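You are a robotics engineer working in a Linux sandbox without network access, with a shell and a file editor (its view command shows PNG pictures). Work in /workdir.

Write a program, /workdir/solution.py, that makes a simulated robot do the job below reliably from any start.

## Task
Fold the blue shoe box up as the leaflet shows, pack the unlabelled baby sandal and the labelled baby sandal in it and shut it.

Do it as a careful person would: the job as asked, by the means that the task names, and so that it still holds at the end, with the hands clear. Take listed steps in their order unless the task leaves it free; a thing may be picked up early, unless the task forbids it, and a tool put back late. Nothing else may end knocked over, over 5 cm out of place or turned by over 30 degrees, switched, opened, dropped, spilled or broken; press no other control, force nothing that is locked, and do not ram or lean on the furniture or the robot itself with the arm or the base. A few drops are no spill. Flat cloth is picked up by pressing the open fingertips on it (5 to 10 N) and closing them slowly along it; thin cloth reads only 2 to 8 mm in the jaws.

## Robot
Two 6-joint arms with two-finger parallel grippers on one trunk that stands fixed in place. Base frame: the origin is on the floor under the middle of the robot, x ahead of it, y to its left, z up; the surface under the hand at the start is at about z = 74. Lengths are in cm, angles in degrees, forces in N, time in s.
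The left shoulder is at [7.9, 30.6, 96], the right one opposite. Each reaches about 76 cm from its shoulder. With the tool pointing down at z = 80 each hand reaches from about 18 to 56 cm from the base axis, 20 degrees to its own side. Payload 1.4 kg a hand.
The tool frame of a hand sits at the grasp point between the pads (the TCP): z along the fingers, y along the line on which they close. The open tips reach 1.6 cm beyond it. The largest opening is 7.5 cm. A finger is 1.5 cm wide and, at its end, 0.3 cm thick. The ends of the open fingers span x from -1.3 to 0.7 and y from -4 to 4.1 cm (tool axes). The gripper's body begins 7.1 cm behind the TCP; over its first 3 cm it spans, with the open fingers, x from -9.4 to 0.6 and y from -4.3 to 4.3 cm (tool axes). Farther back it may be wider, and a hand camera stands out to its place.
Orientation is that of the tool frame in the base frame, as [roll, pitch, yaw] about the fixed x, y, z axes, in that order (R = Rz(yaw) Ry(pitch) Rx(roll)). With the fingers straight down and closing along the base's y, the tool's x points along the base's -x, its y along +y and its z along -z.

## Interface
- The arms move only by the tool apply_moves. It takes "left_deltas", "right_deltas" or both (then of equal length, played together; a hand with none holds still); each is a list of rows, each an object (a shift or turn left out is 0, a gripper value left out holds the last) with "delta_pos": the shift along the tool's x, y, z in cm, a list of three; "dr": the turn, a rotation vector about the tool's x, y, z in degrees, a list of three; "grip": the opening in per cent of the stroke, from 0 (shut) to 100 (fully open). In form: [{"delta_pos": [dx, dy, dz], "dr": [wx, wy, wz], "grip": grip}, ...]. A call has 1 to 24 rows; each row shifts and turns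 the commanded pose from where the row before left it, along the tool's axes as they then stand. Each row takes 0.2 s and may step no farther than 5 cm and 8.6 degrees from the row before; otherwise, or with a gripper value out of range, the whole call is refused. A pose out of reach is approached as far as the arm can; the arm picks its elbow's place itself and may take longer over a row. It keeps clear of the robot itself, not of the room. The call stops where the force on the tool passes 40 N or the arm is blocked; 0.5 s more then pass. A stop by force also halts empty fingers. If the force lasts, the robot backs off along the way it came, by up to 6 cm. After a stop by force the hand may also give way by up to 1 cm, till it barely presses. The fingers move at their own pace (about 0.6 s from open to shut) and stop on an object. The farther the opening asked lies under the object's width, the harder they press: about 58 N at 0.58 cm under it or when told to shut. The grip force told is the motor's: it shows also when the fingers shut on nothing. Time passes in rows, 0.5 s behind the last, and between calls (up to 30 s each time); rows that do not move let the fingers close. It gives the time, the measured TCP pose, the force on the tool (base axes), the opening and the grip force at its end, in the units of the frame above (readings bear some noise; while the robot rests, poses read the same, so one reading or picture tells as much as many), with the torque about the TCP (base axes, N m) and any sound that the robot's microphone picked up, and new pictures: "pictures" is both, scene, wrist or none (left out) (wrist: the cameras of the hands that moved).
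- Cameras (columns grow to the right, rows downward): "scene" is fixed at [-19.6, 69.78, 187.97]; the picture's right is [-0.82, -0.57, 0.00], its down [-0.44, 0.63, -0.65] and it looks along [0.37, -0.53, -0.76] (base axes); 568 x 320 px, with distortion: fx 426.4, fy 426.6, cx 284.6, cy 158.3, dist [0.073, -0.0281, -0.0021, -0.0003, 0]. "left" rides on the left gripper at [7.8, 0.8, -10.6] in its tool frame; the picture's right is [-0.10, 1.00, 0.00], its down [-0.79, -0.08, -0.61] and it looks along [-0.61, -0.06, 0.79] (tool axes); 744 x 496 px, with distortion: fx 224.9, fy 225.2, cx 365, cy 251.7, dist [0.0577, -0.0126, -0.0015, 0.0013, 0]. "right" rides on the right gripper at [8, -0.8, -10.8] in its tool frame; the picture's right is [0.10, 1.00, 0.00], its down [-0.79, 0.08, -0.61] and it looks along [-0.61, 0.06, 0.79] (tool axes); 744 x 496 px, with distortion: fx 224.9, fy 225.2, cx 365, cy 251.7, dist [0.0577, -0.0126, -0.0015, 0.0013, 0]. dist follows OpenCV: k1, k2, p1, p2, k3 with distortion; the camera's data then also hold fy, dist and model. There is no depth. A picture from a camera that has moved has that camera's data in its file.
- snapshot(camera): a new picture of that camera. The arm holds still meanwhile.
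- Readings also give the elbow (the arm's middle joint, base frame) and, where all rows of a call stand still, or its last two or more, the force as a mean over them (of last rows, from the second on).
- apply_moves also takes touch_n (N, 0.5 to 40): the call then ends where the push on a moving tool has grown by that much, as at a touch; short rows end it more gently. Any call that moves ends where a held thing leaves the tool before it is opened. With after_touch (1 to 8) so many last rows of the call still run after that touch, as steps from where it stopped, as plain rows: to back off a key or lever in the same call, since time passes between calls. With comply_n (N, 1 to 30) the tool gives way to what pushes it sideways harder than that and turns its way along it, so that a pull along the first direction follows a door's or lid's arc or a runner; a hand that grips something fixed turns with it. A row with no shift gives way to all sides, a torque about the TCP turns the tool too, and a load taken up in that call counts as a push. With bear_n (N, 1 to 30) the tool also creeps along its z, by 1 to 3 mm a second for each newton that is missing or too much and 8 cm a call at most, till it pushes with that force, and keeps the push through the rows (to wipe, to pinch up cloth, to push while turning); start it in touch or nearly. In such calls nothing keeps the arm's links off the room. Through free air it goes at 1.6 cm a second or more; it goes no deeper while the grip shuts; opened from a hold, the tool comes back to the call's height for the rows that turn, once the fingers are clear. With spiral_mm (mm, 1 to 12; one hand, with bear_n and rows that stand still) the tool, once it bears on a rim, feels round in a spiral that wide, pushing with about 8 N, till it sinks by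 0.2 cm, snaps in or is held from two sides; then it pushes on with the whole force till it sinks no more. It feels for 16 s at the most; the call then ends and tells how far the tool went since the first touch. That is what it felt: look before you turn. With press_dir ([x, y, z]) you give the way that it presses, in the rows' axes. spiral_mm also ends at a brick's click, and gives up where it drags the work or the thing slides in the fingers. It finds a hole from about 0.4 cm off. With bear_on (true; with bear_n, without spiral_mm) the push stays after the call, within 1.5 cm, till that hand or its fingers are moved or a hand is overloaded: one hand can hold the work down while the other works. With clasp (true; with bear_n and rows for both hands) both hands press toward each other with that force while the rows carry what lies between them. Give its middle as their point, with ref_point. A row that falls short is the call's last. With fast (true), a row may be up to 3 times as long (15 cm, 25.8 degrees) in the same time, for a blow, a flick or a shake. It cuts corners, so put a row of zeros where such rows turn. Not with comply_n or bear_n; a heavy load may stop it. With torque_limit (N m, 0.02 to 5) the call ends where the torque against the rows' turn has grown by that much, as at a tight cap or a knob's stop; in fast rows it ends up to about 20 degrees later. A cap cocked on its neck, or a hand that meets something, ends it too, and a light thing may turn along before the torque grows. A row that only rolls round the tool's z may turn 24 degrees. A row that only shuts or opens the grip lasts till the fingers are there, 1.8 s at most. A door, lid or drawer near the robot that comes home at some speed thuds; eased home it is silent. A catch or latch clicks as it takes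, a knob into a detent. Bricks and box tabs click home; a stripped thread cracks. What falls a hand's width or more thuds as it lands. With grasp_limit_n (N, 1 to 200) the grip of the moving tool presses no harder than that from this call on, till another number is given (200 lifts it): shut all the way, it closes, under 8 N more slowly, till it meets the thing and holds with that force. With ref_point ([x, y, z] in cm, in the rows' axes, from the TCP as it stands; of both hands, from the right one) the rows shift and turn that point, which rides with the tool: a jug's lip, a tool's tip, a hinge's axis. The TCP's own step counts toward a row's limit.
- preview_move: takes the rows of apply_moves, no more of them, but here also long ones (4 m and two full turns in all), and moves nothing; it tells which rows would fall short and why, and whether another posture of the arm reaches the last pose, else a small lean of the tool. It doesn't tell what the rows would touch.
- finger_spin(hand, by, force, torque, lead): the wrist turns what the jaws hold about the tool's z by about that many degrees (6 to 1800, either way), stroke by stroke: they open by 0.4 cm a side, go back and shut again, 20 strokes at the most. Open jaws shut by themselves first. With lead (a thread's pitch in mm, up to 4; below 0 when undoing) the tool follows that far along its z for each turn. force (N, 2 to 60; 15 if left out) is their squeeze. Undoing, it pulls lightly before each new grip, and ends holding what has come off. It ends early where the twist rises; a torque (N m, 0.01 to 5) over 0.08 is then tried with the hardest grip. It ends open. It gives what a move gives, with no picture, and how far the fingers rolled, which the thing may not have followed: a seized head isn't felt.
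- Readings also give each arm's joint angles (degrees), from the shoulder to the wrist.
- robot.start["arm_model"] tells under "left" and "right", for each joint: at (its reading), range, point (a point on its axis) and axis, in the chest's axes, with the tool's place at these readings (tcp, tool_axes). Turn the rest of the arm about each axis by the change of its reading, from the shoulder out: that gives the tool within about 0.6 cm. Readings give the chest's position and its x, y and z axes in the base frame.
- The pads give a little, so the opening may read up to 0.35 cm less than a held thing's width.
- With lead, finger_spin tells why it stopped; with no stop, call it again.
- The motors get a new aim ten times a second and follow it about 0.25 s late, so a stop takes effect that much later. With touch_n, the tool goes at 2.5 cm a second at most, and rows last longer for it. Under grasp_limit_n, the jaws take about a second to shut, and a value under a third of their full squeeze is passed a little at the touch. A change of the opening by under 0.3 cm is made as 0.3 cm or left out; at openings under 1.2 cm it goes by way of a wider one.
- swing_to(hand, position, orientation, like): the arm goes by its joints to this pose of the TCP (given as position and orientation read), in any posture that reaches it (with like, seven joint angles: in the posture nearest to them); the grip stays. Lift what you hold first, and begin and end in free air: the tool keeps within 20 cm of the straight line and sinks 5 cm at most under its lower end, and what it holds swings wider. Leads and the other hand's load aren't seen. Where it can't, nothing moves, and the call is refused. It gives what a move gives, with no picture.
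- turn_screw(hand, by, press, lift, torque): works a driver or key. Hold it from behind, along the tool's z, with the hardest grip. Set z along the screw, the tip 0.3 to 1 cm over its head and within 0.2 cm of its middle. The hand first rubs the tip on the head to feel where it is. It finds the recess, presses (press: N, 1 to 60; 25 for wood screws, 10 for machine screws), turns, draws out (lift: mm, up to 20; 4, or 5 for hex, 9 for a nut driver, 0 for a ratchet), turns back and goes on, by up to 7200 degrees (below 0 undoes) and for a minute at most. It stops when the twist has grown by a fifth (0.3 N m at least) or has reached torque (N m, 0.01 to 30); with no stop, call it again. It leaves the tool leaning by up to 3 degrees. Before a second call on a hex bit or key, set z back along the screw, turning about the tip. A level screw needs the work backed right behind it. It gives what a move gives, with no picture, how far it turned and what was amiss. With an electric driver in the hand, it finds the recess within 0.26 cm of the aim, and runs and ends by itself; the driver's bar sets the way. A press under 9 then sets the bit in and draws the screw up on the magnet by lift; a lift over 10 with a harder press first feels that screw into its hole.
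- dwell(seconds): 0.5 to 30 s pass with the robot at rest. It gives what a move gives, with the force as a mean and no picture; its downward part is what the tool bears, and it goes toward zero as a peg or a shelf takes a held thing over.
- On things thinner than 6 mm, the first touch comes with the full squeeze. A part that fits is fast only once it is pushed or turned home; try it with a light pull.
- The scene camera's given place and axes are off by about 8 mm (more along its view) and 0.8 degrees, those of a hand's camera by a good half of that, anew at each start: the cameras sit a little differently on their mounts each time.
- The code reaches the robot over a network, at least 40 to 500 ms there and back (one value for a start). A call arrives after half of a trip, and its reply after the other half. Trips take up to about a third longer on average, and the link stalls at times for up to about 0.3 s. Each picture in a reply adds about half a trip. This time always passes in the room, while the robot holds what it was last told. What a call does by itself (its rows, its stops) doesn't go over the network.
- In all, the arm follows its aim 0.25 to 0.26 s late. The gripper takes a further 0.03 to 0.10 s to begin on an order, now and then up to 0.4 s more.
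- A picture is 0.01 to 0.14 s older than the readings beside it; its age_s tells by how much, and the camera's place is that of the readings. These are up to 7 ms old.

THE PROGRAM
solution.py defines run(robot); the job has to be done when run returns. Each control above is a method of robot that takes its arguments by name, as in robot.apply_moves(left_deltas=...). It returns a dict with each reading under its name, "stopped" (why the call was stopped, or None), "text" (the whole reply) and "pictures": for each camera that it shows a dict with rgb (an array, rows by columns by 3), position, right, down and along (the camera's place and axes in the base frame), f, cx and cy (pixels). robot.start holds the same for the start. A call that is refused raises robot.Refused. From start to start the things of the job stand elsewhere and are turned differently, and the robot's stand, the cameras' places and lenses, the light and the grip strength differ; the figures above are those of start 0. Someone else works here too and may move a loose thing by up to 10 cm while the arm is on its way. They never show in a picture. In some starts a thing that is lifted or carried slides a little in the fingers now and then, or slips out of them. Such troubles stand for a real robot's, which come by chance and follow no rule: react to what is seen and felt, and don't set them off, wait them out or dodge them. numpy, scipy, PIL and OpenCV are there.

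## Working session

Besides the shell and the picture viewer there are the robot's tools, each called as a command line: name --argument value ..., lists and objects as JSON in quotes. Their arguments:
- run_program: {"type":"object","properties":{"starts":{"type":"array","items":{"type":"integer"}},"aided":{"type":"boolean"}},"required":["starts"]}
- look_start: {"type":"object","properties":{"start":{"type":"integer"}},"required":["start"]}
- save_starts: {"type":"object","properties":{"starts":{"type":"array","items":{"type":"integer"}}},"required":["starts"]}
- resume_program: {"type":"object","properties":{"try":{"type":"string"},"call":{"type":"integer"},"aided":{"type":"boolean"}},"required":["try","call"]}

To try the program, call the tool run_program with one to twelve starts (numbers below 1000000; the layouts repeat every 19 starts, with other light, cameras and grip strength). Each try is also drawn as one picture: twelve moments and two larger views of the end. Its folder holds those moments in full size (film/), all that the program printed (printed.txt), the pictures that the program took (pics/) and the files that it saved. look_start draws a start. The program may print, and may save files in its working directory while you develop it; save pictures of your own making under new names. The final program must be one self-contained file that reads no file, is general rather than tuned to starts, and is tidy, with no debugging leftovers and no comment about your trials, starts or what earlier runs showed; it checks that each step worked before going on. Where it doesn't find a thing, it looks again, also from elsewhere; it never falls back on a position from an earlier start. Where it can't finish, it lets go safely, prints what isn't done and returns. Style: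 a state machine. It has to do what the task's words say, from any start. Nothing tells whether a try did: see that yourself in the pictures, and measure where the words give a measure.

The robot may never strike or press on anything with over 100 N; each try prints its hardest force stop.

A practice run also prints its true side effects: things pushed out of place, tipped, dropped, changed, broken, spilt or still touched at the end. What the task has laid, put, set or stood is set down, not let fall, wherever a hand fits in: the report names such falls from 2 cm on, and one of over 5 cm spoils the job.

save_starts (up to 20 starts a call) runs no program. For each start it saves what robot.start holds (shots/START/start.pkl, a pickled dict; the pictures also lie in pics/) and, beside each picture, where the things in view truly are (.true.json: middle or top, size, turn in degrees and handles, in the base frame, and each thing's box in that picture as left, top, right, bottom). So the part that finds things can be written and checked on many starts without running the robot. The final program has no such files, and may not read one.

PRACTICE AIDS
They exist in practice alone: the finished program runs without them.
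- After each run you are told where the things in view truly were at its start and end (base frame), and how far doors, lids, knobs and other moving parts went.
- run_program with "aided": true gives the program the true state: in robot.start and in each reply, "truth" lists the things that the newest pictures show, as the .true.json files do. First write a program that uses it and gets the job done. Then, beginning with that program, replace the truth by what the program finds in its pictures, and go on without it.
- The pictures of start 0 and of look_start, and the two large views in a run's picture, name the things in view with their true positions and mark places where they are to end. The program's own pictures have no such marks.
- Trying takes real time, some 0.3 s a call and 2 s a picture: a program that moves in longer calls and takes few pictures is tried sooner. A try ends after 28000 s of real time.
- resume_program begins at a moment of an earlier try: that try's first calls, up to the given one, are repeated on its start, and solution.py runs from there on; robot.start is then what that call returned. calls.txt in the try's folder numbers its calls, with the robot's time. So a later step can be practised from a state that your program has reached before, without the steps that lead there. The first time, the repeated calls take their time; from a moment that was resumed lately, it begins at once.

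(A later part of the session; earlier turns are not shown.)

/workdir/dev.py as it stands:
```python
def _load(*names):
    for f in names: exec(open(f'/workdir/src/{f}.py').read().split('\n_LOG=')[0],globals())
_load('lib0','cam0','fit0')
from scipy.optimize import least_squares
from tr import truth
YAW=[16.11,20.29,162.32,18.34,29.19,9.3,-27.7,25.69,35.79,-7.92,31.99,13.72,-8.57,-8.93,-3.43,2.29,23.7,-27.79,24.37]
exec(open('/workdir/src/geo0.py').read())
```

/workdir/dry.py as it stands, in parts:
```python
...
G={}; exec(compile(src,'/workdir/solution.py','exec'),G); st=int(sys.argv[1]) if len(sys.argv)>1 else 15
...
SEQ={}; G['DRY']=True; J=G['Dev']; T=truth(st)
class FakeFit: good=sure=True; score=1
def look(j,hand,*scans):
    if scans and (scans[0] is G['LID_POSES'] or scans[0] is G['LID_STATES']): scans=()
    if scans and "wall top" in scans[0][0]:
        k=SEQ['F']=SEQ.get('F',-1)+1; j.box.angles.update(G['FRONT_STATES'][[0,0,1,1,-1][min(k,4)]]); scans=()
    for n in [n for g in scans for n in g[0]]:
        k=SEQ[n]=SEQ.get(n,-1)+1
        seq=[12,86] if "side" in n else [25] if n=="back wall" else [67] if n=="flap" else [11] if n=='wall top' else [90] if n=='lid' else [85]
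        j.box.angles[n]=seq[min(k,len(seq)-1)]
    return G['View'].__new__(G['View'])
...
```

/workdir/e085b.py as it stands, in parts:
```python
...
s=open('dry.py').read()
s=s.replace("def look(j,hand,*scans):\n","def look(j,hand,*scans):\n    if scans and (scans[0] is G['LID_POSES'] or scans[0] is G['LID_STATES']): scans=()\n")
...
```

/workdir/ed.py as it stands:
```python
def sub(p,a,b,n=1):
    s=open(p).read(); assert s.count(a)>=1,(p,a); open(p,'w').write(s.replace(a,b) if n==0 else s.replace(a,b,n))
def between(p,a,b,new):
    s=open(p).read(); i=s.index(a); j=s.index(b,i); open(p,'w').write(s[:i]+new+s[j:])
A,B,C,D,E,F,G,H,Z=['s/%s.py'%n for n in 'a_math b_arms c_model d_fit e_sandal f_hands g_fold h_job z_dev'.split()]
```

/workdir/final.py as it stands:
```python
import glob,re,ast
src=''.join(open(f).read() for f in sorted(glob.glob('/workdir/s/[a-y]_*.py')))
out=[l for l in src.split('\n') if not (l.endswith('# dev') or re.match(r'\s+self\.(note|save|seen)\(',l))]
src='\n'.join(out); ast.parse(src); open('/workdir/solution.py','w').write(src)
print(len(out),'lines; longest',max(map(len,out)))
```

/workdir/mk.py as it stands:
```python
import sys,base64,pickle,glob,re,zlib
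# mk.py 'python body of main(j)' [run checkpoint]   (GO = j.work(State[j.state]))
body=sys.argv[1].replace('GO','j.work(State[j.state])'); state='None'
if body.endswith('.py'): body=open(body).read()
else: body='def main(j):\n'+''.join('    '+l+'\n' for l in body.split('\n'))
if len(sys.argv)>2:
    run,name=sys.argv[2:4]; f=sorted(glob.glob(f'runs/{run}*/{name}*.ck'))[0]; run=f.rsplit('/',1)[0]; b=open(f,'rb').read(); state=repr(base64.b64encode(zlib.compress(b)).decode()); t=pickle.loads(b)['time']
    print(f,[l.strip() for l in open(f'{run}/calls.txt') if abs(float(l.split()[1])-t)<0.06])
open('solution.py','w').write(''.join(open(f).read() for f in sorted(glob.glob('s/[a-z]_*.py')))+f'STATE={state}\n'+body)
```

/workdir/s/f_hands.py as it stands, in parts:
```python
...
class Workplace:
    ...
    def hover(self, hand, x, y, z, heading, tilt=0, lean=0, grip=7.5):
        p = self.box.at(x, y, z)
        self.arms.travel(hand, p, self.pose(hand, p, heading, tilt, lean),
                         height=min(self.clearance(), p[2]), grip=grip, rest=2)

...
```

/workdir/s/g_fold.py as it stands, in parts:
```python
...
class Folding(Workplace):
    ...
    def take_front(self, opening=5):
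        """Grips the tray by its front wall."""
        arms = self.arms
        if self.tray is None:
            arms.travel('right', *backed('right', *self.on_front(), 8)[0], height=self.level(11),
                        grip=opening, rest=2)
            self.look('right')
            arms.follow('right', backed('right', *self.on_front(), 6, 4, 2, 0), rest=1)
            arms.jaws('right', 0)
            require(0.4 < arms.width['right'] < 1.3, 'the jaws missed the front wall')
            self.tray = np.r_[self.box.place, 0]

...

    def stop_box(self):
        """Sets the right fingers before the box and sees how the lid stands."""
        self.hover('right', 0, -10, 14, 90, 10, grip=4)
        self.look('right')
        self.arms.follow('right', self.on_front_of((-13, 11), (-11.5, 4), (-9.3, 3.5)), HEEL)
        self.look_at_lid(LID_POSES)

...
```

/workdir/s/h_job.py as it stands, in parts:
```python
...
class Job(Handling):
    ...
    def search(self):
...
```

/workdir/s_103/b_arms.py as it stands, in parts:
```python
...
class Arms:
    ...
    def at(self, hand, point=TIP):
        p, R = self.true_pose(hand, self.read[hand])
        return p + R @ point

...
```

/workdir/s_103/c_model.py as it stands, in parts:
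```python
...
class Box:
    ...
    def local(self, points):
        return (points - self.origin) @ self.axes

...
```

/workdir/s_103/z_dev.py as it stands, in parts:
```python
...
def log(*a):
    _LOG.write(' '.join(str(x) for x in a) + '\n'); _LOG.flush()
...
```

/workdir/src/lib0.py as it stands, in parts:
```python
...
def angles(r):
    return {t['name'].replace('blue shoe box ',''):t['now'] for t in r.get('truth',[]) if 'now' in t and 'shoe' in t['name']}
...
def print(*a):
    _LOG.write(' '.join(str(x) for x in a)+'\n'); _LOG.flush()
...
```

View /workdir/v/a.png

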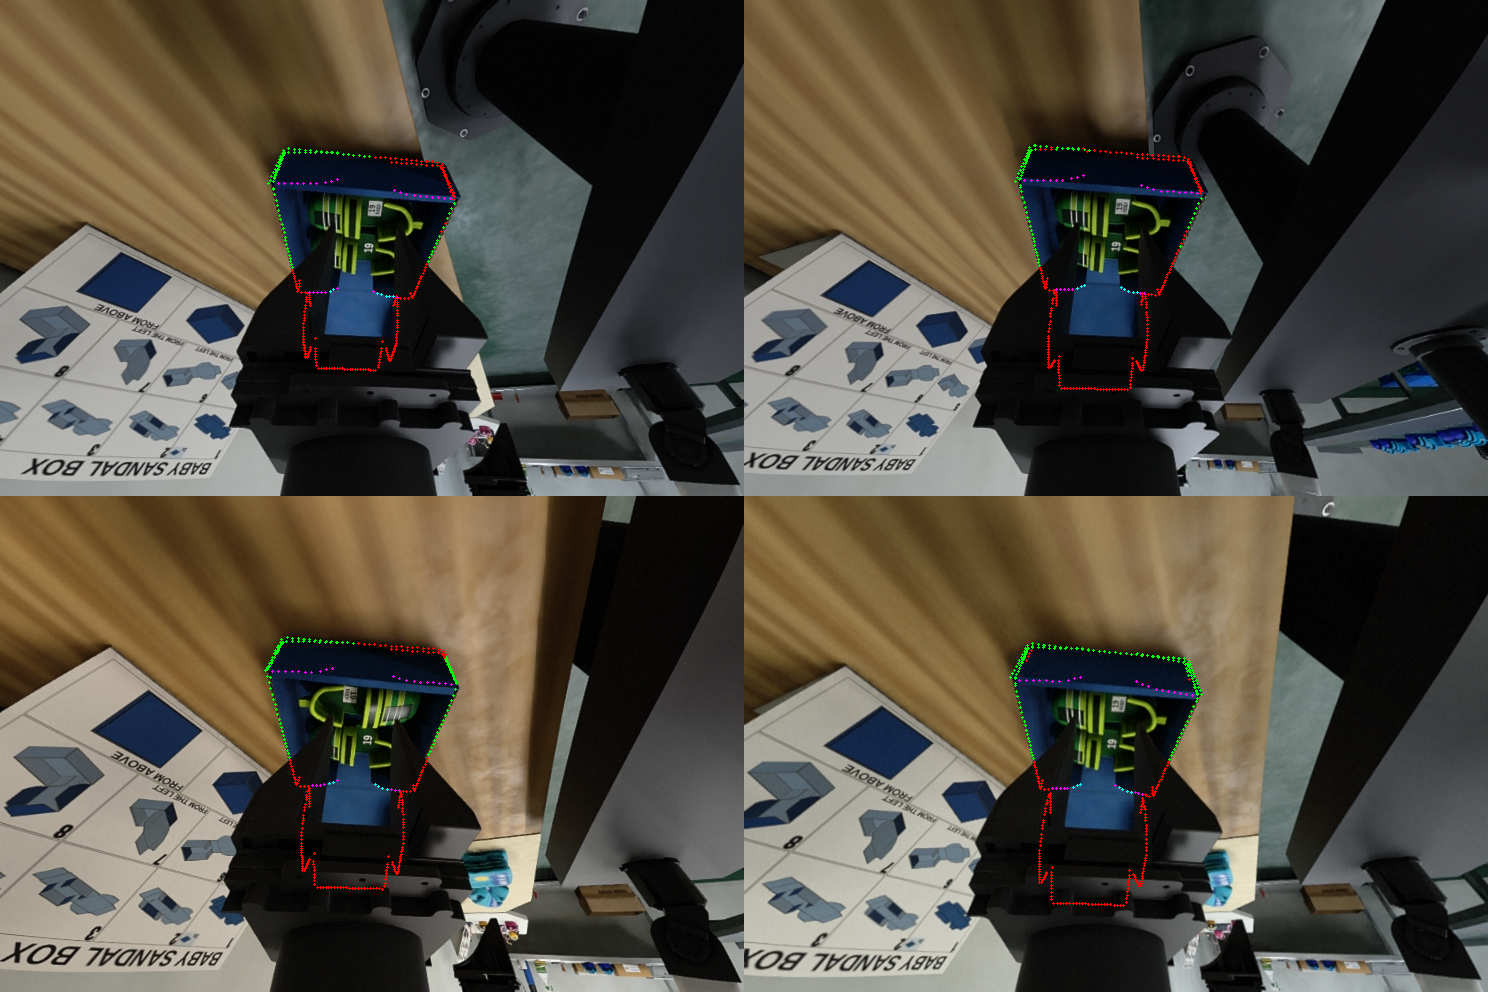

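```bash
cd /workdir; for s in 380 382 383 386 391 392 393 394 395 396 397; do echo -n "$s: "; grep -A14 'CHECKPOINT shut' runs/103_start$s/log.txt | grep '^look' | awk '{printf "%s %s  ", $3, $5}'; echo; done; echo; for s in 380 382 383 386 391 392 393 394 395 396 397 398; do python3 - $s <<'E'
import re,sys
L=[l for l in open('/workdir/runs/103_start%s/log.txt'%sys.argv[1]) if l.startswith('look')]
o=[]
for l in L:
    m=re.search(r'look (\d+) (\w) (\S+) (\d+)/(\d+)',l)
    if int(m[4])<3*int(m[5]): o.append('%s%s@%s %s/%s'%(m[1],m[2],m[3],m[4],m[5]))
print(sys.argv[1],o)
E
done; sed -n 20,56p s/d_fit.py
```

```text
380: r 171/22  l 394/12  r 167/22  l 427/11  
382: r 218/30  l 401/20  r 342/56  l 425/6  
383: r 197/35  l 391/22  r 207/64  l 439/13  
386: r 219/23  l 385/9  r 261/38  l 442/8  
391: r 210/23  l 420/14  r 197/34  l 425/6  
392: r 194/22  l 401/15  r 280/42  l 448/7  
393: r 183/22  l 389/18  r 238/47  l 455/7  
394: r 219/30  l 406/17  r 287/51  l 440/18  
395: r 138/26  l 382/15  r 197/38  l 439/10  
396: r 166/22  l 387/9  r 144/22  l 434/15  
397: r 221/23  l 403/16  r 263/27  l 436/15  

380 ['58l@827.3 167/82']
382 ['13r@111.8 46/124']
383 []
386 ['57l@874.6 187/70']
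391 []
392 []
393 []
394 []
395 ['40l@691.6 282/95', '51l@846.6 173/61']
396 []
397 ['20r@136.3 50/175', '47r@585.0 170/66']
398 ['66r@1001.3 117/52', '69r@1045.8 128/59', '71r@1067.0 151/114', '73r@1096.5 120/50', '75r@1116.7 80/135', '77r@1146.5 96/51', '79r@1174.5 96/51', '81r@1201.9 114/51', '83r@1221.5 55/110']
        rows, columns = np.indices(red.shape)
        gripper = (rows > 215) & (abs(columns - camera.lens[2]) < rows - 140)
        self.ground = np.float32((self.filled < 0.16) & (self.table | ~gripper | (red > 105)))
        card = (self.filled > 0.25) & ((green < 0.78 * blue + 3) | (self.ratio < 0.25))
        self.votes = np.select([card, self.green, self.table, red > 90],
                               np.float32([1, 0, -1, -0.4]))

    def at(self, image, points):
        """The image's values where it shows these points, 0 where it does not."""
        values = sample(image.astype(np.float32), self.camera.project(points))
        return np.nan_to_num(values) * ((points - self.camera.p) @ self.camera.R[:, 2] > 3)


def sample(image, pixels):
    pixels = pixels.astype(np.float32)
    return cv2.remap(image, pixels[..., 0], pixels[..., 1], cv2.INTER_LINEAR,
                     borderMode=cv2.BORDER_CONSTANT, borderValue=np.nan)


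def nearest_card(frames, origin, rays):
    return np.min([PANELS[name].distances(frame, origin, rays)
                   for name, frame in frames.items()], 0)


def rim_points(camera, name, frame):
    """A panel's rim, the way across it in the picture and whether a raised cut face shows."""
    (p, R), panel = frame, PANELS[name]
    points, outs = p + panel.rim @ R.T, panel.rim_normals @ R.T
    rays = points - camera.p
    across = np.cross(rays, np.cross(outs, R[:, 2]))
    across *= (np.sign((across * outs).sum(1)) / (np.linalg.norm(across, axis=1) + 1e-9))[:, None]
    faces = (rays * outs).sum(1) < -0.3 * np.linalg.norm(rays, axis=1)
    return points, across, faces & CUT_RIMS[name] & (points[:, 2] > 1), np.full(len(rays), name)


def image_normals(camera, points, across):
    along = camera.project(points + 0.01 * np.cross(across, points - camera.p) / 20)
```

```bash
cd /workdir; python3 - <<'E'
from ed import *
sub(G,'''    def stop_box(self):
        """Sets the right fingers before the box and sees how the lid stands."""
        self.hover('right', 0, -10, 14, 90, 10, grip=4)
        self.look('right')
''','''    def glance_at_front(self):
        """Refines the place of a box just seen, unless its front wall lies in too deep a shadow."""
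        with suppress(Trouble):
            self.look('right')

    def stop_box(self):
        """Sets the right fingers before the box and sees how the lid stands."""
        self.hover('right', 0, -10, 14, 90, 10, grip=4)
        self.glance_at_front()
''')
sub(G,'''        self.look('right')
        _, y, z = box.local(arms.at('left') - box.on_panel''','''        self.glance_at_front()
        _, y, z = box.local(arms.at('left') - box.on_panel''')
sub('dry.py',"def look(j,hand,*scans):\n","def look(j,hand,*scans):\n    if scans and scans[0] is G['LID_POSES'] and os.environ.get('LOW') and not SEQ.get('low'): SEQ['low']=1; j.box.angles.update({'back wall':float(os.environ['LOW']),'lid':-2})\n")
E
python3 mk.py 'j.limit=8; GO'; (LOW=9 python3 dry.py 18 > v/d1.txt 2>&1 & LOW=1 python3 dry.py 2 > v/d2.txt 2>&1 & python3 dry.py 3 > v/d3.txt 2>&1 & wait); for f in v/d1.txt v/d2.txt v/d3.txt; do echo == $f; grep -E 'shut|prop|lid|dry|Error|TROUBLE|Trace' $f | cut -c1-190; done; python3 unused.py
```

```text
== v/d1.txt
prop_lid:1506 < shut:2008 | joint 2.3
prop_lid:1509 < shut:2008 | card 0.0 ('left', 'f2up')
prop_lid:1512 < shut:2008 | card 0.2 ('left', 'f1up')
lower_lid:1530 < shut:2010 | joint 1.7
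lower_lid:1531 < shut:2010 | card 0.1 ('left', 'f1up')
tuck_flap:1555 < shut:2011 | card 0.4 ('right', 'f1up')
tuck_flap:1560 < shut:2011 | card 0.1 ('right', 'f1up')
tuck_flap:1565 < shut:2011 | card 0.1 ('left', 'f2up')
press_lid:1572 < shut:2012 | card 0.1 ('left', 'f1up')
press_lid:1576 < shut:2012 | card 0.1 ('left', 'f2up')
The sandals are packed and the box is shut.
dry ok 362 calls 906 s
== v/d2.txt
prop_lid:1509 < shut:2008 | card 0.1 ('left', 'f1up')
lower_lid:1530 < shut:2010 | joint 1.7
lower_lid:1531 < shut:2010 | card 0.1 ('left', 'f1up')
tuck_flap:1555 < shut:2011 | card 0.4 ('right', 'f1up')
tuck_flap:1560 < shut:2011 | card 0.1 ('right', 'f1up')
tuck_flap:1565 < shut:2011 | card 0.1 ('left', 'f2up')
press_lid:1572 < shut:2012 | card 0.1 ('left', 'f1up')
press_lid:1576 < shut:2012 | card 0.1 ('left', 'f2up')
The sandals are packed and the box is shut.
dry ok 363 calls 916 s
== v/d3.txt
lower_lid:1530 < shut:2010 | joint 2.3
lower_lid:1531 < shut:2010 | card 0.1 ('left', 'f1up')
tuck_flap:1555 < shut:2011 | card 0.4 ('right', 'f1up')
tuck_flap:1560 < shut:2011 | card 0.1 ('right', 'f1up')
tuck_flap:1565 < shut:2011 | card 0.1 ('left', 'f2up')
press_lid:1572 < shut:2012 | card 0.1 ('left', 'f1up')
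press_lid:1576 < shut:2012 | card 0.1 ('left', 'f2up')
The sandals are packed and the box is shut.
dry ok 360 calls 877 s
unused: ['.error', '.residuals', '__getattr__', '__init__', 'calibrate', 'ears', 'far_side', 'lay_out', 'near_side', 'pack', 'run', 'search', 'shut', 'wings']
true_box {'z'}
[(795, 117), (1380, 137), (1393, 113), (1650, 116), (1727, 109), (1742, 150), (2078, 136), (2083, 128), (2087, 156), (2089, 235), (2099, 133), (2108, 102), (2126, 113), (2129, 221), (2136, 191), (2139, 125), (2147, 196), (2148, 184), (2151, 222), (2152, 202), (2153, 111), (2157, 104), (2162, 161), (2169, 115), (2172, 210), (2173, 256), (2175, 143), (2177, 103), (2182, 105), (2185, 105)]
```

```bash
cd /workdir; python3 final.py; python3 -m py_compile solution.py && echo compiled; awk 'length>100{print FILENAME":"FNR": "length}' solution.py; grep -n -E 'dev|note\(|\.save\(|\.seen\(hand|open\(|pickle|truth|fmt\(' solution.py; wc -l solution.py; python3 -m pyflakes solution.py 2>&1 | head; sed -n 1,40p solution.py; cp solution.py v/final_104.py
```

```text
2031 lines; longest 100
compiled
2030 solution.py
python3.13: No module named pyflakes
"""Folds the blue shoe box up, packs the two baby sandals in it and shuts it.

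Lengths are in cm, angles in degrees, forces in N. The box frame lies in the middle of
the base, with y toward the lid and x toward the side that is farther from the robot.
"""
from collections import Counter
from contextlib import suppress
from enum import Enum
from typing import NamedTuple

import cv2
import numpy as np
from scipy.optimize import least_squares
from scipy.spatial.transform import Rotation


class Trouble(Exception):
    """A step did not work."""


class Stopped(Trouble):
    """A move ended early, as where the force on the tool grew too large."""


def require(condition, complaint):
    if not condition:
        raise Trouble(complaint)


# ---------------------------------------------------------------- vectors and turns

def vec(*parts):
    return np.array(parts, float)


def unit(v):
    return np.asarray(v, float) / np.linalg.norm(v)


def cos_sin(angle):
```

run_program --starts '[398,400,403,404,406,407,408,409,410,411,414,417]'

```text
start 398: the program ran to its end; ended at 1040 s after 404 calls; force stops 0; side effects: none; picture: runs/104_start398/film.png
truly, at the start (base frame, cm): blue shoe box middle [54.3, -14.0, 74.1], turned 24.0 degrees; unlabelled baby sandal middle [50.0, 33.0, 76.6], turned -122.0 degrees; blue shoe box inside top [54.3, -13.8, 74.2], turned 24.0 degrees; labelled baby sandal middle [42.4, -40.0, 76.6], turned -80.0 degrees; blue shoe box left side middle [43.5, -18.9, 74.1], turned to -0.0 degrees (shut 90.0, open 0.0); blue shoe box left back ear middle [38.6, -8.2, 74.1], turned to 0.0 degrees (shut 90.0, open 0.0); folded child t-shirt middle [50.1, 60.8, 79.1], turned -90.0 degrees; folded child t-shirt middle [50.3, 61.5, 77.1], turned -89.0 degrees; blue shoe box left front ear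 middle [48.3, -29.6, 74.1], turned to -0.0 degrees (shut 90.0, open 0.0); folded child t-shirt middle [49.1, 60.9, 75.0], turned -91.0 degrees; blue shoe box back wall middle [49.2, -2.7, 74.1], turned to -0.0 degrees (shut 90.0, open 0.0); blue shoe box left lid wing middle [34.2, 4.1, 74.1], turned to 0.0 degrees (shut 90.0, open 0.0); blue shoe box front wall middle [59.5, -25.3, 74.1], turned to -0.0 degrees (shut 90.0, open 0.0); blue shoe box wall top middle [61.0, -28.5, 74.1], turned to -0.0 degrees (shut 90.0, open 0.0); blue shoe box lid flap middle [39.5, 18.7, 74.1], turned to 0.0 degrees (shut 90.0, open 0.0); blue shoe box lid middle [44.3, 8.2, 74.1], turned to -0.0 degrees (shut 90.0, open 0.0)
truly, at the end (base frame, cm): blue shoe box wall top middle [34.7, -17.9, 80.8], turned to 86.2 degrees (shut 90.0, open 0.0); blue shoe box front wall middle [34.6, -18.1, 77.5], turned to 89.6 degrees (shut 90.0, open 0.0); blue shoe box inner wall middle [34.9, -17.6, 77.5], turned to 93.1 degrees (shut 90.0, open 0.0); folded child t-shirt middle [50.1, 60.8, 79.1], turned -90.0 degrees; folded child t-shirt middle [50.3, 61.5, 77.1], turned -89.0 degrees; folded child t-shirt middle [49.1, 60.9, 75.0], turned -91.0 degrees; blue shoe box lid middle [39.0, -9.5, 80.6], turned to 92.9 degrees (shut 90.0, open 0.0); blue shoe box right lid wing middle [46.2, -13.6, 78.0], turned to 88.5 degrees (shut 90.0, open 0.0); blue shoe box right side middle [46.4, -14.0, 77.5], turned to 89.4 degrees (shut 90.0, open 0.0); blue shoe box left lid wing middle [31.5, -6.0, 78.0], turned to 88.5 degrees (shut 90.0, open 0.0); blue shoe box left side middle [31.0, -6.1, 77.5], turned to 89.4 degrees (shut 90.0, open 0.0); tape dispenser middle [8.0, -73.0, 99.6], turned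 -160.0 degrees; blue shoe box back wall middle [42.9, -1.9, 77.5], turned to 88.3 degrees (shut 90.0, open 0.0)
truly, parts that move: blue shoe box left side turns from 90 (shut) to 0 (open) degrees: -0 at the start, -5.1 to 144.8 on the way, 89.4 at the end; blue shoe box left back ear turns from 90 (shut) to 0 (open) degrees: 0 at the start, -19.3 to 146.3 on the way, 89.8 at the end; blue shoe box left front ear turns from 90 (shut) to 0 (open) degrees: -0 at the start, -19.4 to 146.7 on the way, 89.6 at the end; blue shoe box back wall turns from 90 (shut) to 0 (open) degrees: -0 at the start, -0.1 to 90.4 on the way, 88.3 at the end; blue shoe box left lid wing turns from 90 (shut) to 0 (open) degrees: 0 at the start, -0.1 to 145.4 on the way, 88.5 at the end; blue shoe box front wall turns from 90 (shut) to 0 (open) degrees: -0 at the start, -1.8 to 91.7 on the way, 89.6 at the end; blue shoe box wall top turns from 90 (shut) to 0 (open) degrees: -0 at the start, -0 to 89.8 on the way, 86.2 at the end; blue shoe box lid flap turns from 90 (shut) to 0 (open) degrees: 0 at the start, -4.1 to 117 on the way, 87.1 at the end
The sandals are packed and the box is shut.

start 400: the program ran to its end; ended at 1023 s after 422 calls; force stops 0; side effects: none; picture: runs/104_start400/film.png
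truly, at the start (base frame, cm): blue shoe box middle [40.9, -13.0, 74.1], turned 20.0 degrees; unlabelled baby sandal middle [49.5, 29.9, 76.6], turned 14.0 degrees; blue shoe box inside top [40.9, -12.9, 74.2], turned 20.0 degrees; labelled baby sandal middle [39.4, -45.1, 76.6], turned 100.0 degrees; folded child t-shirt middle [40.1, 60.8, 79.1], turned -90.0 degrees; folded child t-shirt middle [40.3, 61.5, 77.1], turned -89.0 degrees; blue shoe box left front ear middle [33.8, -28.2, 74.1], turned to -0.0 degrees (shut 90.0, open 0.0); blue shoe box left side middle [29.7, -17.2, 74.1], turned to -0.0 degrees (shut 90.0, open 0.0); folded child t-shirt middle [39.1, 60.9, 75.0], turned -91.0 degrees; blue shoe box front wall middle [45.2, -24.7, 74.1], turned to -0.0 degrees (shut 90.0, open 0.0); blue shoe box wall top middle [46.5, -28.1, 74.1], turned to -0.0 degrees (shut 90.0, open 0.0); blue shoe box inner wall middle [47.7, -31.4, 74.1], turned to -0.0 degrees (shut 90.0, open 0.0); blue shoe box left back ear middle [25.7, -6.2, 74.1], turned to 0.0 degrees (shut 90.0, open 0.0); blue shoe box back wall middle [36.6, -1.4, 74.1], turned to -0.0 degrees (shut 90.0, open 0.0); blue shoe box lid flap middle [28.5, 20.6, 74.1], turned to 0.0 degrees (shut 90.0, open 0.0); blue shoe box right front ear middle [56.2, -19.9, 74.1], turned to -0.0 degrees (shut 90.0, open 0.0)
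truly, at the end (base frame, cm): blue shoe box wall top middle [34.6, -18.3, 80.8], turned to 87.0 degrees (shut 90.0, open 0.0); folded child t-shirt middle [40.1, 60.8, 79.1], turned -90.0 degrees; blue shoe box front wall middle [34.5, -18.5, 77.5], turned to 89.6 degrees (shut 90.0, open 0.0); blue shoe box inner wall middle [34.8, -18.0, 77.5], turned to 92.3 degrees (shut 90.0, open 0.0); blue shoe box lid flap middle [34.9, -17.6, 77.7], turned to 87.5 degrees (shut 90.0, open 0.0); folded child t-shirt middle [39.1, 60.9, 75.0], turned -91.0 degrees; blue shoe box lid middle [39.0, -9.9, 80.7], turned to 92.5 degrees (shut 90.0, open 0.0); blue shoe box right lid wing middle [46.2, -14.2, 78.0], turned to 88.5 degrees (shut 90.0, open 0.0); blue shoe box right side middle [46.4, -14.6, 77.5], turned to 89.4 degrees (shut 90.0, open 0.0); blue shoe box left lid wing middle [31.5, -6.4, 78.0], turned to 88.5 degrees (shut 90.0, open 0.0); blue shoe box left side middle [31.1, -6.4, 77.5], turned to 89.4 degrees (shut 90.0, open 0.0); blue shoe box back wall middle [43.0, -2.4, 77.5], turned to 88.3 degrees (shut 90.0, open 0.0)
truly, parts that move: blue shoe box left front ear turns from 90 (shut) to 0 (open) degrees: -0 at the start, -18 to 144.1 on the way, 89.6 at the end; blue shoe box left side turns from 90 (shut) to 0 (open) degrees: -0 at the start, -0 to 144.3 on the way, 89.4 at the end; blue shoe box front wall turns from 90 (shut) to 0 (open) degrees: -0 at the start, -1.9 to 92.2 on the way, 89.6 at the end; blue shoe box wall top turns from 90 (shut) to 0 (open) degrees: -0 at the start, -0 to 90.9 on the way, 87 at the end; blue shoe box inner wall turns from 90 (shut) to 0 (open) degrees: -0 at the start, -0.1 to 124.1 on the way, 92.3 at the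 end; blue shoe box left back ear turns from 90 (shut) to 0 (open) degrees: 0 at the start, -18 to 145.3 on the way, 89.7 at the end; blue shoe box back wall turns from 90 (shut) to 0 (open) degrees: -0 at the start, -0.5 to 90.4 on the way, 88.3 at the end; blue shoe box lid flap turns from 90 (shut) to 0 (open) degrees: 0 at the start, -4.5 to 118.3 on the way, 87.5 at the end
The sandals are packed and the box is shut.

start 403: the program ran to its end; ended at 1167 s after 451 calls; force stops 0; side effects: none; picture: runs/104_start403/film.png
truly, at the start (base frame, cm): blue shoe box middle [39.3, -14.2, 74.1], turned 29.0 degrees; unlabelled baby sandal middle [49.2, 23.1, 76.6], turned 45.0 degrees; blue shoe box inside top [39.3, -14.0, 74.2], turned 29.0 degrees; labelled baby sandal middle [56.4, -47.2, 76.6], turned 165.0 degrees; blue shoe box left side middle [28.9, -20.0, 74.1], turned to -0.0 degrees (shut 90.0, open 0.0); blue shoe box left front ear middle [34.6, -30.2, 74.1], turned to -0.0 degrees (shut 90.0, open 0.0); blue shoe box front wall middle [45.4, -25.0, 74.1], turned to -0.0 degrees (shut 90.0, open 0.0); folded child t-shirt middle [40.1, 60.8, 79.1], turned -90.0 degrees; blue shoe box left back ear middle [23.2, -9.8, 74.1], turned to 0.0 degrees (shut 90.0, open 0.0); blue shoe box wall top middle [47.2, -28.1, 74.1], turned to -0.0 degrees (shut 90.0, open 0.0); folded child t-shirt middle [40.3, 61.5, 77.1], turned -89.0 degrees; folded child t-shirt middle [39.1, 60.9, 75.0], turned -91.0 degrees; blue shoe box inner wall middle [48.9, -31.3, 74.1], turned to -0.0 degrees (shut 90.0, open 0.0); blue shoe box back wall middle [33.3, -3.3, 74.1], turned to -0.0 degrees (shut 90.0, open 0.0); blue shoe box lid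 flap middle [21.8, 17.1, 74.1], turned to 0.0 degrees (shut 90.0, open 0.0); blue shoe box right side middle [49.8, -8.3, 74.1], turned to -0.0 degrees (shut 90.0, open 0.0)
truly, at the end (base frame, cm): blue shoe box wall top middle [33.7, -19.1, 80.8], turned to 87.1 degrees (shut 90.0, open 0.0); blue shoe box front wall middle [33.6, -19.3, 77.5], turned to 89.6 degrees (shut 90.0, open 0.0); folded child t-shirt middle [40.1, 60.8, 79.1], turned -90.0 degrees; blue shoe box inner wall middle [33.8, -18.8, 77.5], turned to 92.3 degrees (shut 90.0, open 0.0); folded child t-shirt middle [40.3, 61.5, 77.1], turned -89.0 degrees; folded child t-shirt middle [39.1, 60.9, 75.0], turned -91.0 degrees; blue shoe box lid middle [38.0, -10.7, 80.5], turned to 93.2 degrees (shut 90.0, open 0.0); blue shoe box right lid wing middle [45.2, -14.8, 77.9], turned to 88.5 degrees (shut 90.0, open 0.0); blue shoe box right side middle [45.4, -15.2, 77.5], turned to 89.5 degrees (shut 90.0, open 0.0); blue shoe box left lid wing middle [30.5, -7.2, 77.9], turned to 88.5 degrees (shut 90.0, open 0.0); blue shoe box left side middle [30.0, -7.3, 77.5], turned to 89.5 degrees (shut 90.0, open 0.0); blue shoe box back wall middle [41.9, -3.1, 77.5], turned to 88.3 degrees (shut 90.0, open 0.0)
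truly, parts that move: blue shoe box left side turns from 90 (shut) to 0 (open) degrees: -0 at the start, -0 to 148 on the way, 89.5 at the end; blue shoe box left front ear turns from 90 (shut) to 0 (open) degrees: -0 at the start, -27.7 to 146.6 on the way, 89.6 at the end; blue shoe box front wall turns from 90 (shut) to 0 (open) degrees: -0 at the start, -0.1 to 90.9 on the way, 89.6 at the end; blue shoe box left back ear turns from 90 (shut) to 0 (open) degrees: 0 at the start, -27.7 to 145.6 on the way, 89.6 at the end; blue shoe box wall top turns from 90 (shut) to 0 (open) degrees: -0 at the start, -0 to 91.8 on the way, 87.1 at the end; blue shoe box inner wall turns from 90 (shut) to 0 (open) degrees: -0 at the start, -0 to 116.3 on the way, 92.3 at the end; blue shoe box back wall turns from 90 (shut) to 0 (open) degrees: -0 at the start, -0 to 90.4 on the way, 88.3 at the end; blue shoe box lid flap turns from 90 (shut) to 0 (open) degrees: 0 at the start, -4.8 to 117.4 on the way, 86.8 at the end
folding the wings of the lid: the left hand cannot reach its goal
packing the sandals: the fingers landed on a sandal
The sandals are packed and the box is shut.

start 404: the program ran to its end; ended at 941 s after 411 calls; force stops 0; side effects: none; picture: runs/104_start404/film.png
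truly, at the start (base frame, cm): blue shoe box middle [47.9, -10.7, 74.1], turned 9.0 degrees; unlabelled baby sandal middle [31.6, 31.7, 76.6], turned 125.0 degrees; blue shoe box inside top [47.9, -10.5, 74.2], turned 9.0 degrees; labelled baby sandal middle [57.0, -44.5, 76.6], turned -97.0 degrees; blue shoe box left lid wing middle [33.2, 12.0, 74.1], turned to -0.0 degrees (shut 90.0, open 0.0); blue shoe box left back ear middle [34.2, -1.1, 74.1], turned to 0.0 degrees (shut 90.0, open 0.0); blue shoe box lid middle [44.0, 13.3, 74.1], turned to -0.0 degrees (shut 90.0, open 0.0); blue shoe box back wall middle [45.9, 1.5, 74.1], turned to -0.0 degrees (shut 90.0, open 0.0); blue shoe box left side middle [36.1, -12.6, 74.1], turned to -0.0 degrees (shut 90.0, open 0.0); tape dispenser middle [-2.0, -73.0, 99.6], turned -160.0 degrees; blue shoe box lid flap middle [42.1, 24.7, 74.1], turned to 0.0 degrees (shut 90.0, open 0.0); blue shoe box right lid wing middle [54.6, 15.5, 74.1], turned to 0.0 degrees (shut 90.0, open 0.0); blue shoe box left front ear middle [38.0, -24.2, 74.1], turned to -0.0 degrees (shut 90.0, open 0.0); blue shoe box right back ear middle [57.8, 2.8, 74.1], turned to 0.0 degrees (shut 90.0, open 0.0); blue shoe box inner wall middle [51.1, -30.0, 74.1], turned to -0.0 degrees (shut 90.0, open 0.0); blue shoe box wall top middle [50.5, -26.5, 74.1], turned to -0.0 degrees (shut 90.0, open 0.0)
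truly, at the end (base frame, cm): blue shoe box wall top middle [35.4, -17.1, 80.8], turned to 85.1 degrees (shut 90.0, open 0.0); folded child t-shirt middle [40.1, 60.8, 79.1], turned -90.0 degrees; blue shoe box front wall middle [35.2, -17.4, 77.5], turned to 89.6 degrees (shut 90.0, open 0.0); folded child t-shirt middle [40.3, 61.5, 77.1], turned -89.0 degrees; blue shoe box inner wall middle [35.5, -16.8, 77.5], turned to 94.2 degrees (shut 90.0, open 0.0); folded child t-shirt middle [39.1, 60.9, 75.0], turned -91.0 degrees; blue shoe box lid middle [39.5, -8.8, 80.5], turned to 92.6 degrees (shut 90.0, open 0.0); blue shoe box right lid wing middle [46.8, -12.8, 77.9], turned to 88.5 degrees (shut 90.0, open 0.0); blue shoe box right side middle [47.0, -13.1, 77.5], turned to 89.4 degrees (shut 90.0, open 0.0); blue shoe box left lid wing middle [32.0, -5.3, 77.9], turned to 88.5 degrees (shut 90.0, open 0.0); blue shoe box left side middle [31.6, -5.4, 77.5], turned to 89.4 degrees (shut 90.0, open 0.0); blue shoe box back wall middle [43.4, -1.1, 77.5], turned to 89.0 degrees (shut 90.0, open 0.0)
truly, parts that move: blue shoe box left lid wing turns from 90 (shut) to 0 (open) degrees: -0 at the start, -0 to 145.5 on the way, 88.5 at the end; blue shoe box left back ear turns from 90 (shut) to 0 (open) degrees: 0 at the start, -13.7 to 146.5 on the way, 91 at the end; blue shoe box lid turns from 90 (shut) to 0 (open) degrees: -0 at the start, -2 to 92.6 on the way, 92.6 at the end; blue shoe box back wall turns from 90 (shut) to 0 (open) degrees: -0 at the start, -0 to 90.4 on the way, 89 at the end; blue shoe box left side turns from 90 (shut) to 0 (open) degrees: -0 at the start, -0 to 143 on the way, 89.4 at the end; blue shoe box lid flap turns from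 90 (shut) to 0 (open) degrees: 0 at the start, -4.9 to 117.5 on the way, 87.5 at the end; blue shoe box right lid wing turns from 90 (shut) to 0 (open) degrees: 0 at the start, -0.5 to 146.6 on the way, 88.5 at the end; blue shoe box left front ear turns from 90 (shut) to 0 (open) degrees: -0 at the start, -13.7 to 145.9 on the way, 89.6 at the end
The sandals are packed and the box is shut.

start 406: the program ran to its end; ended at 963 s after 438 calls; force stops 0; side effects: none; picture: runs/104_start406/film.png
truly, at the start (base frame, cm): blue shoe box middle [38.4, -13.8, 74.1], turned 26.0 degrees; unlabelled baby sandal middle [38.9, 36.6, 76.6], turned -106.0 degrees; blue shoe box inside top [38.3, -13.6, 74.2], turned 26.0 degrees; labelled baby sandal middle [43.3, -47.5, 76.6], turned -130.0 degrees; blue shoe box left front ear middle [32.7, -29.5, 74.1], turned to -0.0 degrees (shut 90.0, open 0.0); blue shoe box left side middle [27.6, -19.0, 74.1], turned to -0.0 degrees (shut 90.0, open 0.0); blue shoe box front wall middle [43.8, -25.0, 74.1], turned to -0.0 degrees (shut 90.0, open 0.0); blue shoe box wall top middle [45.3, -28.2, 74.1], turned to -0.0 degrees (shut 90.0, open 0.0); folded child t-shirt middle [40.1, 60.8, 79.1], turned -90.0 degrees; blue shoe box inner wall middle [46.9, -31.4, 74.1], turned to -0.0 degrees (shut 90.0, open 0.0); blue shoe box left back ear middle [22.6, -8.4, 74.1], turned to 0.0 degrees (shut 90.0, open 0.0); folded child t-shirt middle [40.3, 61.5, 77.1], turned -89.0 degrees; folded child t-shirt middle [39.1, 60.9, 75.0], turned -91.0 degrees; blue shoe box lid flap middle [22.9, 18.5, 74.1], turned to 0.0 degrees (shut 90.0, open 0.0); blue shoe box back wall middle [33.0, -2.6, 74.1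], turned to -0.0 degrees (shut 90.0, open 0.0); blue shoe box right front ear middle [54.2, -19.2, 74.1], turned to -0.0 degrees (shut 90.0, open 0.0)
truly, at the end (base frame, cm): blue shoe box wall top middle [36.5, -16.5, 80.8], turned to 81.3 degrees (shut 90.0, open 0.0); folded child t-shirt middle [40.1, 60.8, 79.1], turned -90.0 degrees; blue shoe box front wall middle [36.4, -16.8, 77.5], turned to 89.6 degrees (shut 90.0, open 0.0); blue shoe box inner wall middle [36.7, -16.2, 77.6], turned to 98.0 degrees (shut 90.0, open 0.0); folded child t-shirt middle [40.3, 61.5, 77.1], turned -89.0 degrees; folded child t-shirt middle [39.1, 60.9, 75.0], turned -91.0 degrees; blue shoe box lid middle [40.5, -8.1, 80.5], turned to 93.3 degrees (shut 90.0, open 0.0); blue shoe box right side middle [48.1, -12.3, 77.5], turned to 89.6 degrees (shut 90.0, open 0.0); blue shoe box right lid wing middle [47.9, -11.9, 77.8], turned to 88.5 degrees (shut 90.0, open 0.0); blue shoe box left lid wing middle [32.9, -4.8, 77.8], turned to 88.5 degrees (shut 90.0, open 0.0); blue shoe box left side middle [32.4, -4.9, 77.5], turned to 89.6 degrees (shut 90.0, open 0.0); blue shoe box back wall middle [44.1, -0.3, 77.5], turned to 88.8 degrees (shut 90.0, open 0.0)
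truly, parts that move: blue shoe box left front ear turns from 90 (shut) to 0 (open) degrees: -0 at the start, -15.9 to 145.8 on the way, 89.6 at the end; blue shoe box left side turns from 90 (shut) to 0 (open) degrees: -0 at the start, -0 to 143.7 on the way, 89.6 at the end; blue shoe box front wall turns from 90 (shut) to 0 (open) degrees: -0 at the start, -1.3 to 91.8 on the way, 89.6 at the end; blue shoe box wall top turns from 90 (shut) to 0 (open) degrees: -0 at the start, -0 to 85.4 on the way, 81.3 at the end; blue shoe box inner wall turns from 90 (shut) to 0 (open) degrees: -0 at the start, -0 to 124 on the way, 98 at the end; blue shoe box left back ear turns from 90 (shut) to 0 (open) degrees: 0 at the start, -15.6 to 145.9 on the way, 90.5 at the end; blue shoe box lid flap turns from 90 (shut) to 0 (open) degrees: 0 at the start, -5.4 to 119.1 on the way, 86.7 at the end; blue shoe box back wall turns from 90 (shut) to 0 (open) degrees: -0 at the start, -4 to 90.4 on the way, 88.8 at the end
laying the blank out: a sandal hangs on a finger
The sandals are packed and the box is shut.

start 407: the program ran to its end; ended at 908 s after 391 calls; force stops 0; side effects: none; picture: runs/104_start407/film.png
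truly, at the start (base frame, cm): blue shoe box middle [48.8, -15.0, 74.1], turned 36.0 degrees; unlabelled baby sandal middle [62.0, 20.9, 76.6], turned -118.0 degrees; blue shoe box inside top [48.7, -14.9, 74.2], turned 36.0 degrees; labelled baby sandal middle [53.5, -50.7, 76.6], turned -49.0 degrees; folded child t-shirt middle [50.1, 50.8, 79.1], turned -90.0 degrees; folded child t-shirt middle [50.3, 51.5, 77.1], turned -89.0 degrees; folded child t-shirt middle [49.1, 50.9, 75.0], turned -91.0 degrees; blue shoe box lid flap middle [27.8, 14.0, 74.1], turned to 0.0 degrees (shut 90.0, open 0.0); blue shoe box left front ear middle [46.0, -31.5, 74.1], turned to -0.0 degrees (shut 90.0, open 0.0); blue shoe box right lid wing middle [43.1, 11.4, 74.1], turned to 0.0 degrees (shut 90.0, open 0.0); top drawer cabinet drawer middle [-10.0, -75.1, 87.2], slid to 0.0 (shut 0.0, open 37.5); blue shoe box left side middle [39.1, -22.1, 74.1], turned to -0.0 degrees (shut 90.0, open 0.0); second drawer cabinet drawer middle [-10.0, -75.1, 77.9], slid to 0.0 (shut 0.0, open 37.5)
truly, at the end (base frame, cm): blue shoe box middle [38.9, -12.3, 74.2], turned 2.0 degrees; unlabelled baby sandal middle [36.0, 34.2, 76.6], turned -90.0 degrees; blue shoe box inside top [38.9, -12.2, 74.3], turned 2.0 degrees; labelled baby sandal middle [53.5, -50.7, 76.6], turned -49.0 degrees; blue shoe box inner wall middle [39.5, -31.9, 74.1], turned to 0.3 degrees (shut 90.0, open 0.0); blue shoe box wall top middle [39.4, -28.3, 74.1], turned to 0.5 degrees (shut 90.0, open 0.0); blue shoe box left front ear middle [33.3, -21.4, 77.7], turned to 86.8 degrees (shut 90.0, open 0.0); blue shoe box front wall middle [39.3, -24.7, 74.2], turned to -0.8 degrees (shut 90.0, open 0.0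); blue shoe box lid flap middle [37.8, 23.5, 74.1], turned to 0.2 degrees (shut 90.0, open 0.0); folded child t-shirt middle [50.1, 50.8, 79.1], turned -90.0 degrees; blue shoe box right front ear middle [45.2, -21.2, 77.8], turned to 84.0 degrees (shut 90.0, open 0.0); folded child t-shirt middle [50.3, 51.5, 77.1], turned -89.0 degrees; folded child t-shirt middle [49.1, 50.9, 75.0], turned -91.0 degrees; blue shoe box left side middle [30.1, -12.6, 77.5], turned to 86.6 degrees (shut 90.0, open 0.0); blue shoe box left lid wing middle [27.3, 12.1, 74.2], turned to 0.9 degrees (shut 90.0, open 0.0); blue shoe box lid middle [38.1, 12.0, 74.2], turned to -0.8 degrees (shut 90.0, open 0.0)
truly, parts that move: blue shoe box lid flap turns from 90 (shut) to 0 (open) degrees: 0 at the start, 0 to 1 on the way, 0.2 at the end; blue shoe box left front ear turns from 90 (shut) to 0 (open) degrees: -0 at the start, -71.3 to 146.4 on the way, 86.8 at the end; blue shoe box right lid wing turns from 90 (shut) to 0 (open) degrees: 0 at the start, 0 to 3 on the way, 0.6 at the end; top drawer cabinet drawer slides from 0 (shut) to 375 (open) mm: 0 at the start, 0 to 0 on the way, 0 at the end; blue shoe box left side turns from 90 (shut) to 0 (open) degrees: -0 at the start, -7.1 to 160 on the way, 86.6 at the end; second drawer cabinet drawer slides from 0 (shut) to 375 (open) mm: 0 at the start, 0 to 0 on the way, 0 at the end; blue shoe box lid turns from 90 (shut) to 0 (open) degrees: -0 at the start, -1.6 to 3.4 on the way, -0.8 at the end; blue shoe box left back ear turns from 90 (shut) to 0 (open) degrees: 0 at the start, -71.3 to 0.6 on the way, -23.4 at the end
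folding the near side up: the near side lies flat again
turning the ears in: the jaws missed the near back ear
turning the ears in: the jaws missed the near back ear
turning the ears in: the jaws missed the near back ear
turning the ears in: the jaws missed the near back ear
turning the ears in: the jaws missed the near back ear
turning the ears in: the jaws missed the near back ear
turning the ears in: the jaws missed the near back ear
Not done: turning the ears in, folding and locking the front wall, folding the back wall up, folding the wings of the lid, folding the flap of the lid, packing the sandals, shutting the lid

start 408: the program ran to its end; ended at 939 s after 382 calls; force stops 0; side effects: none; picture: runs/104_start408/film.png
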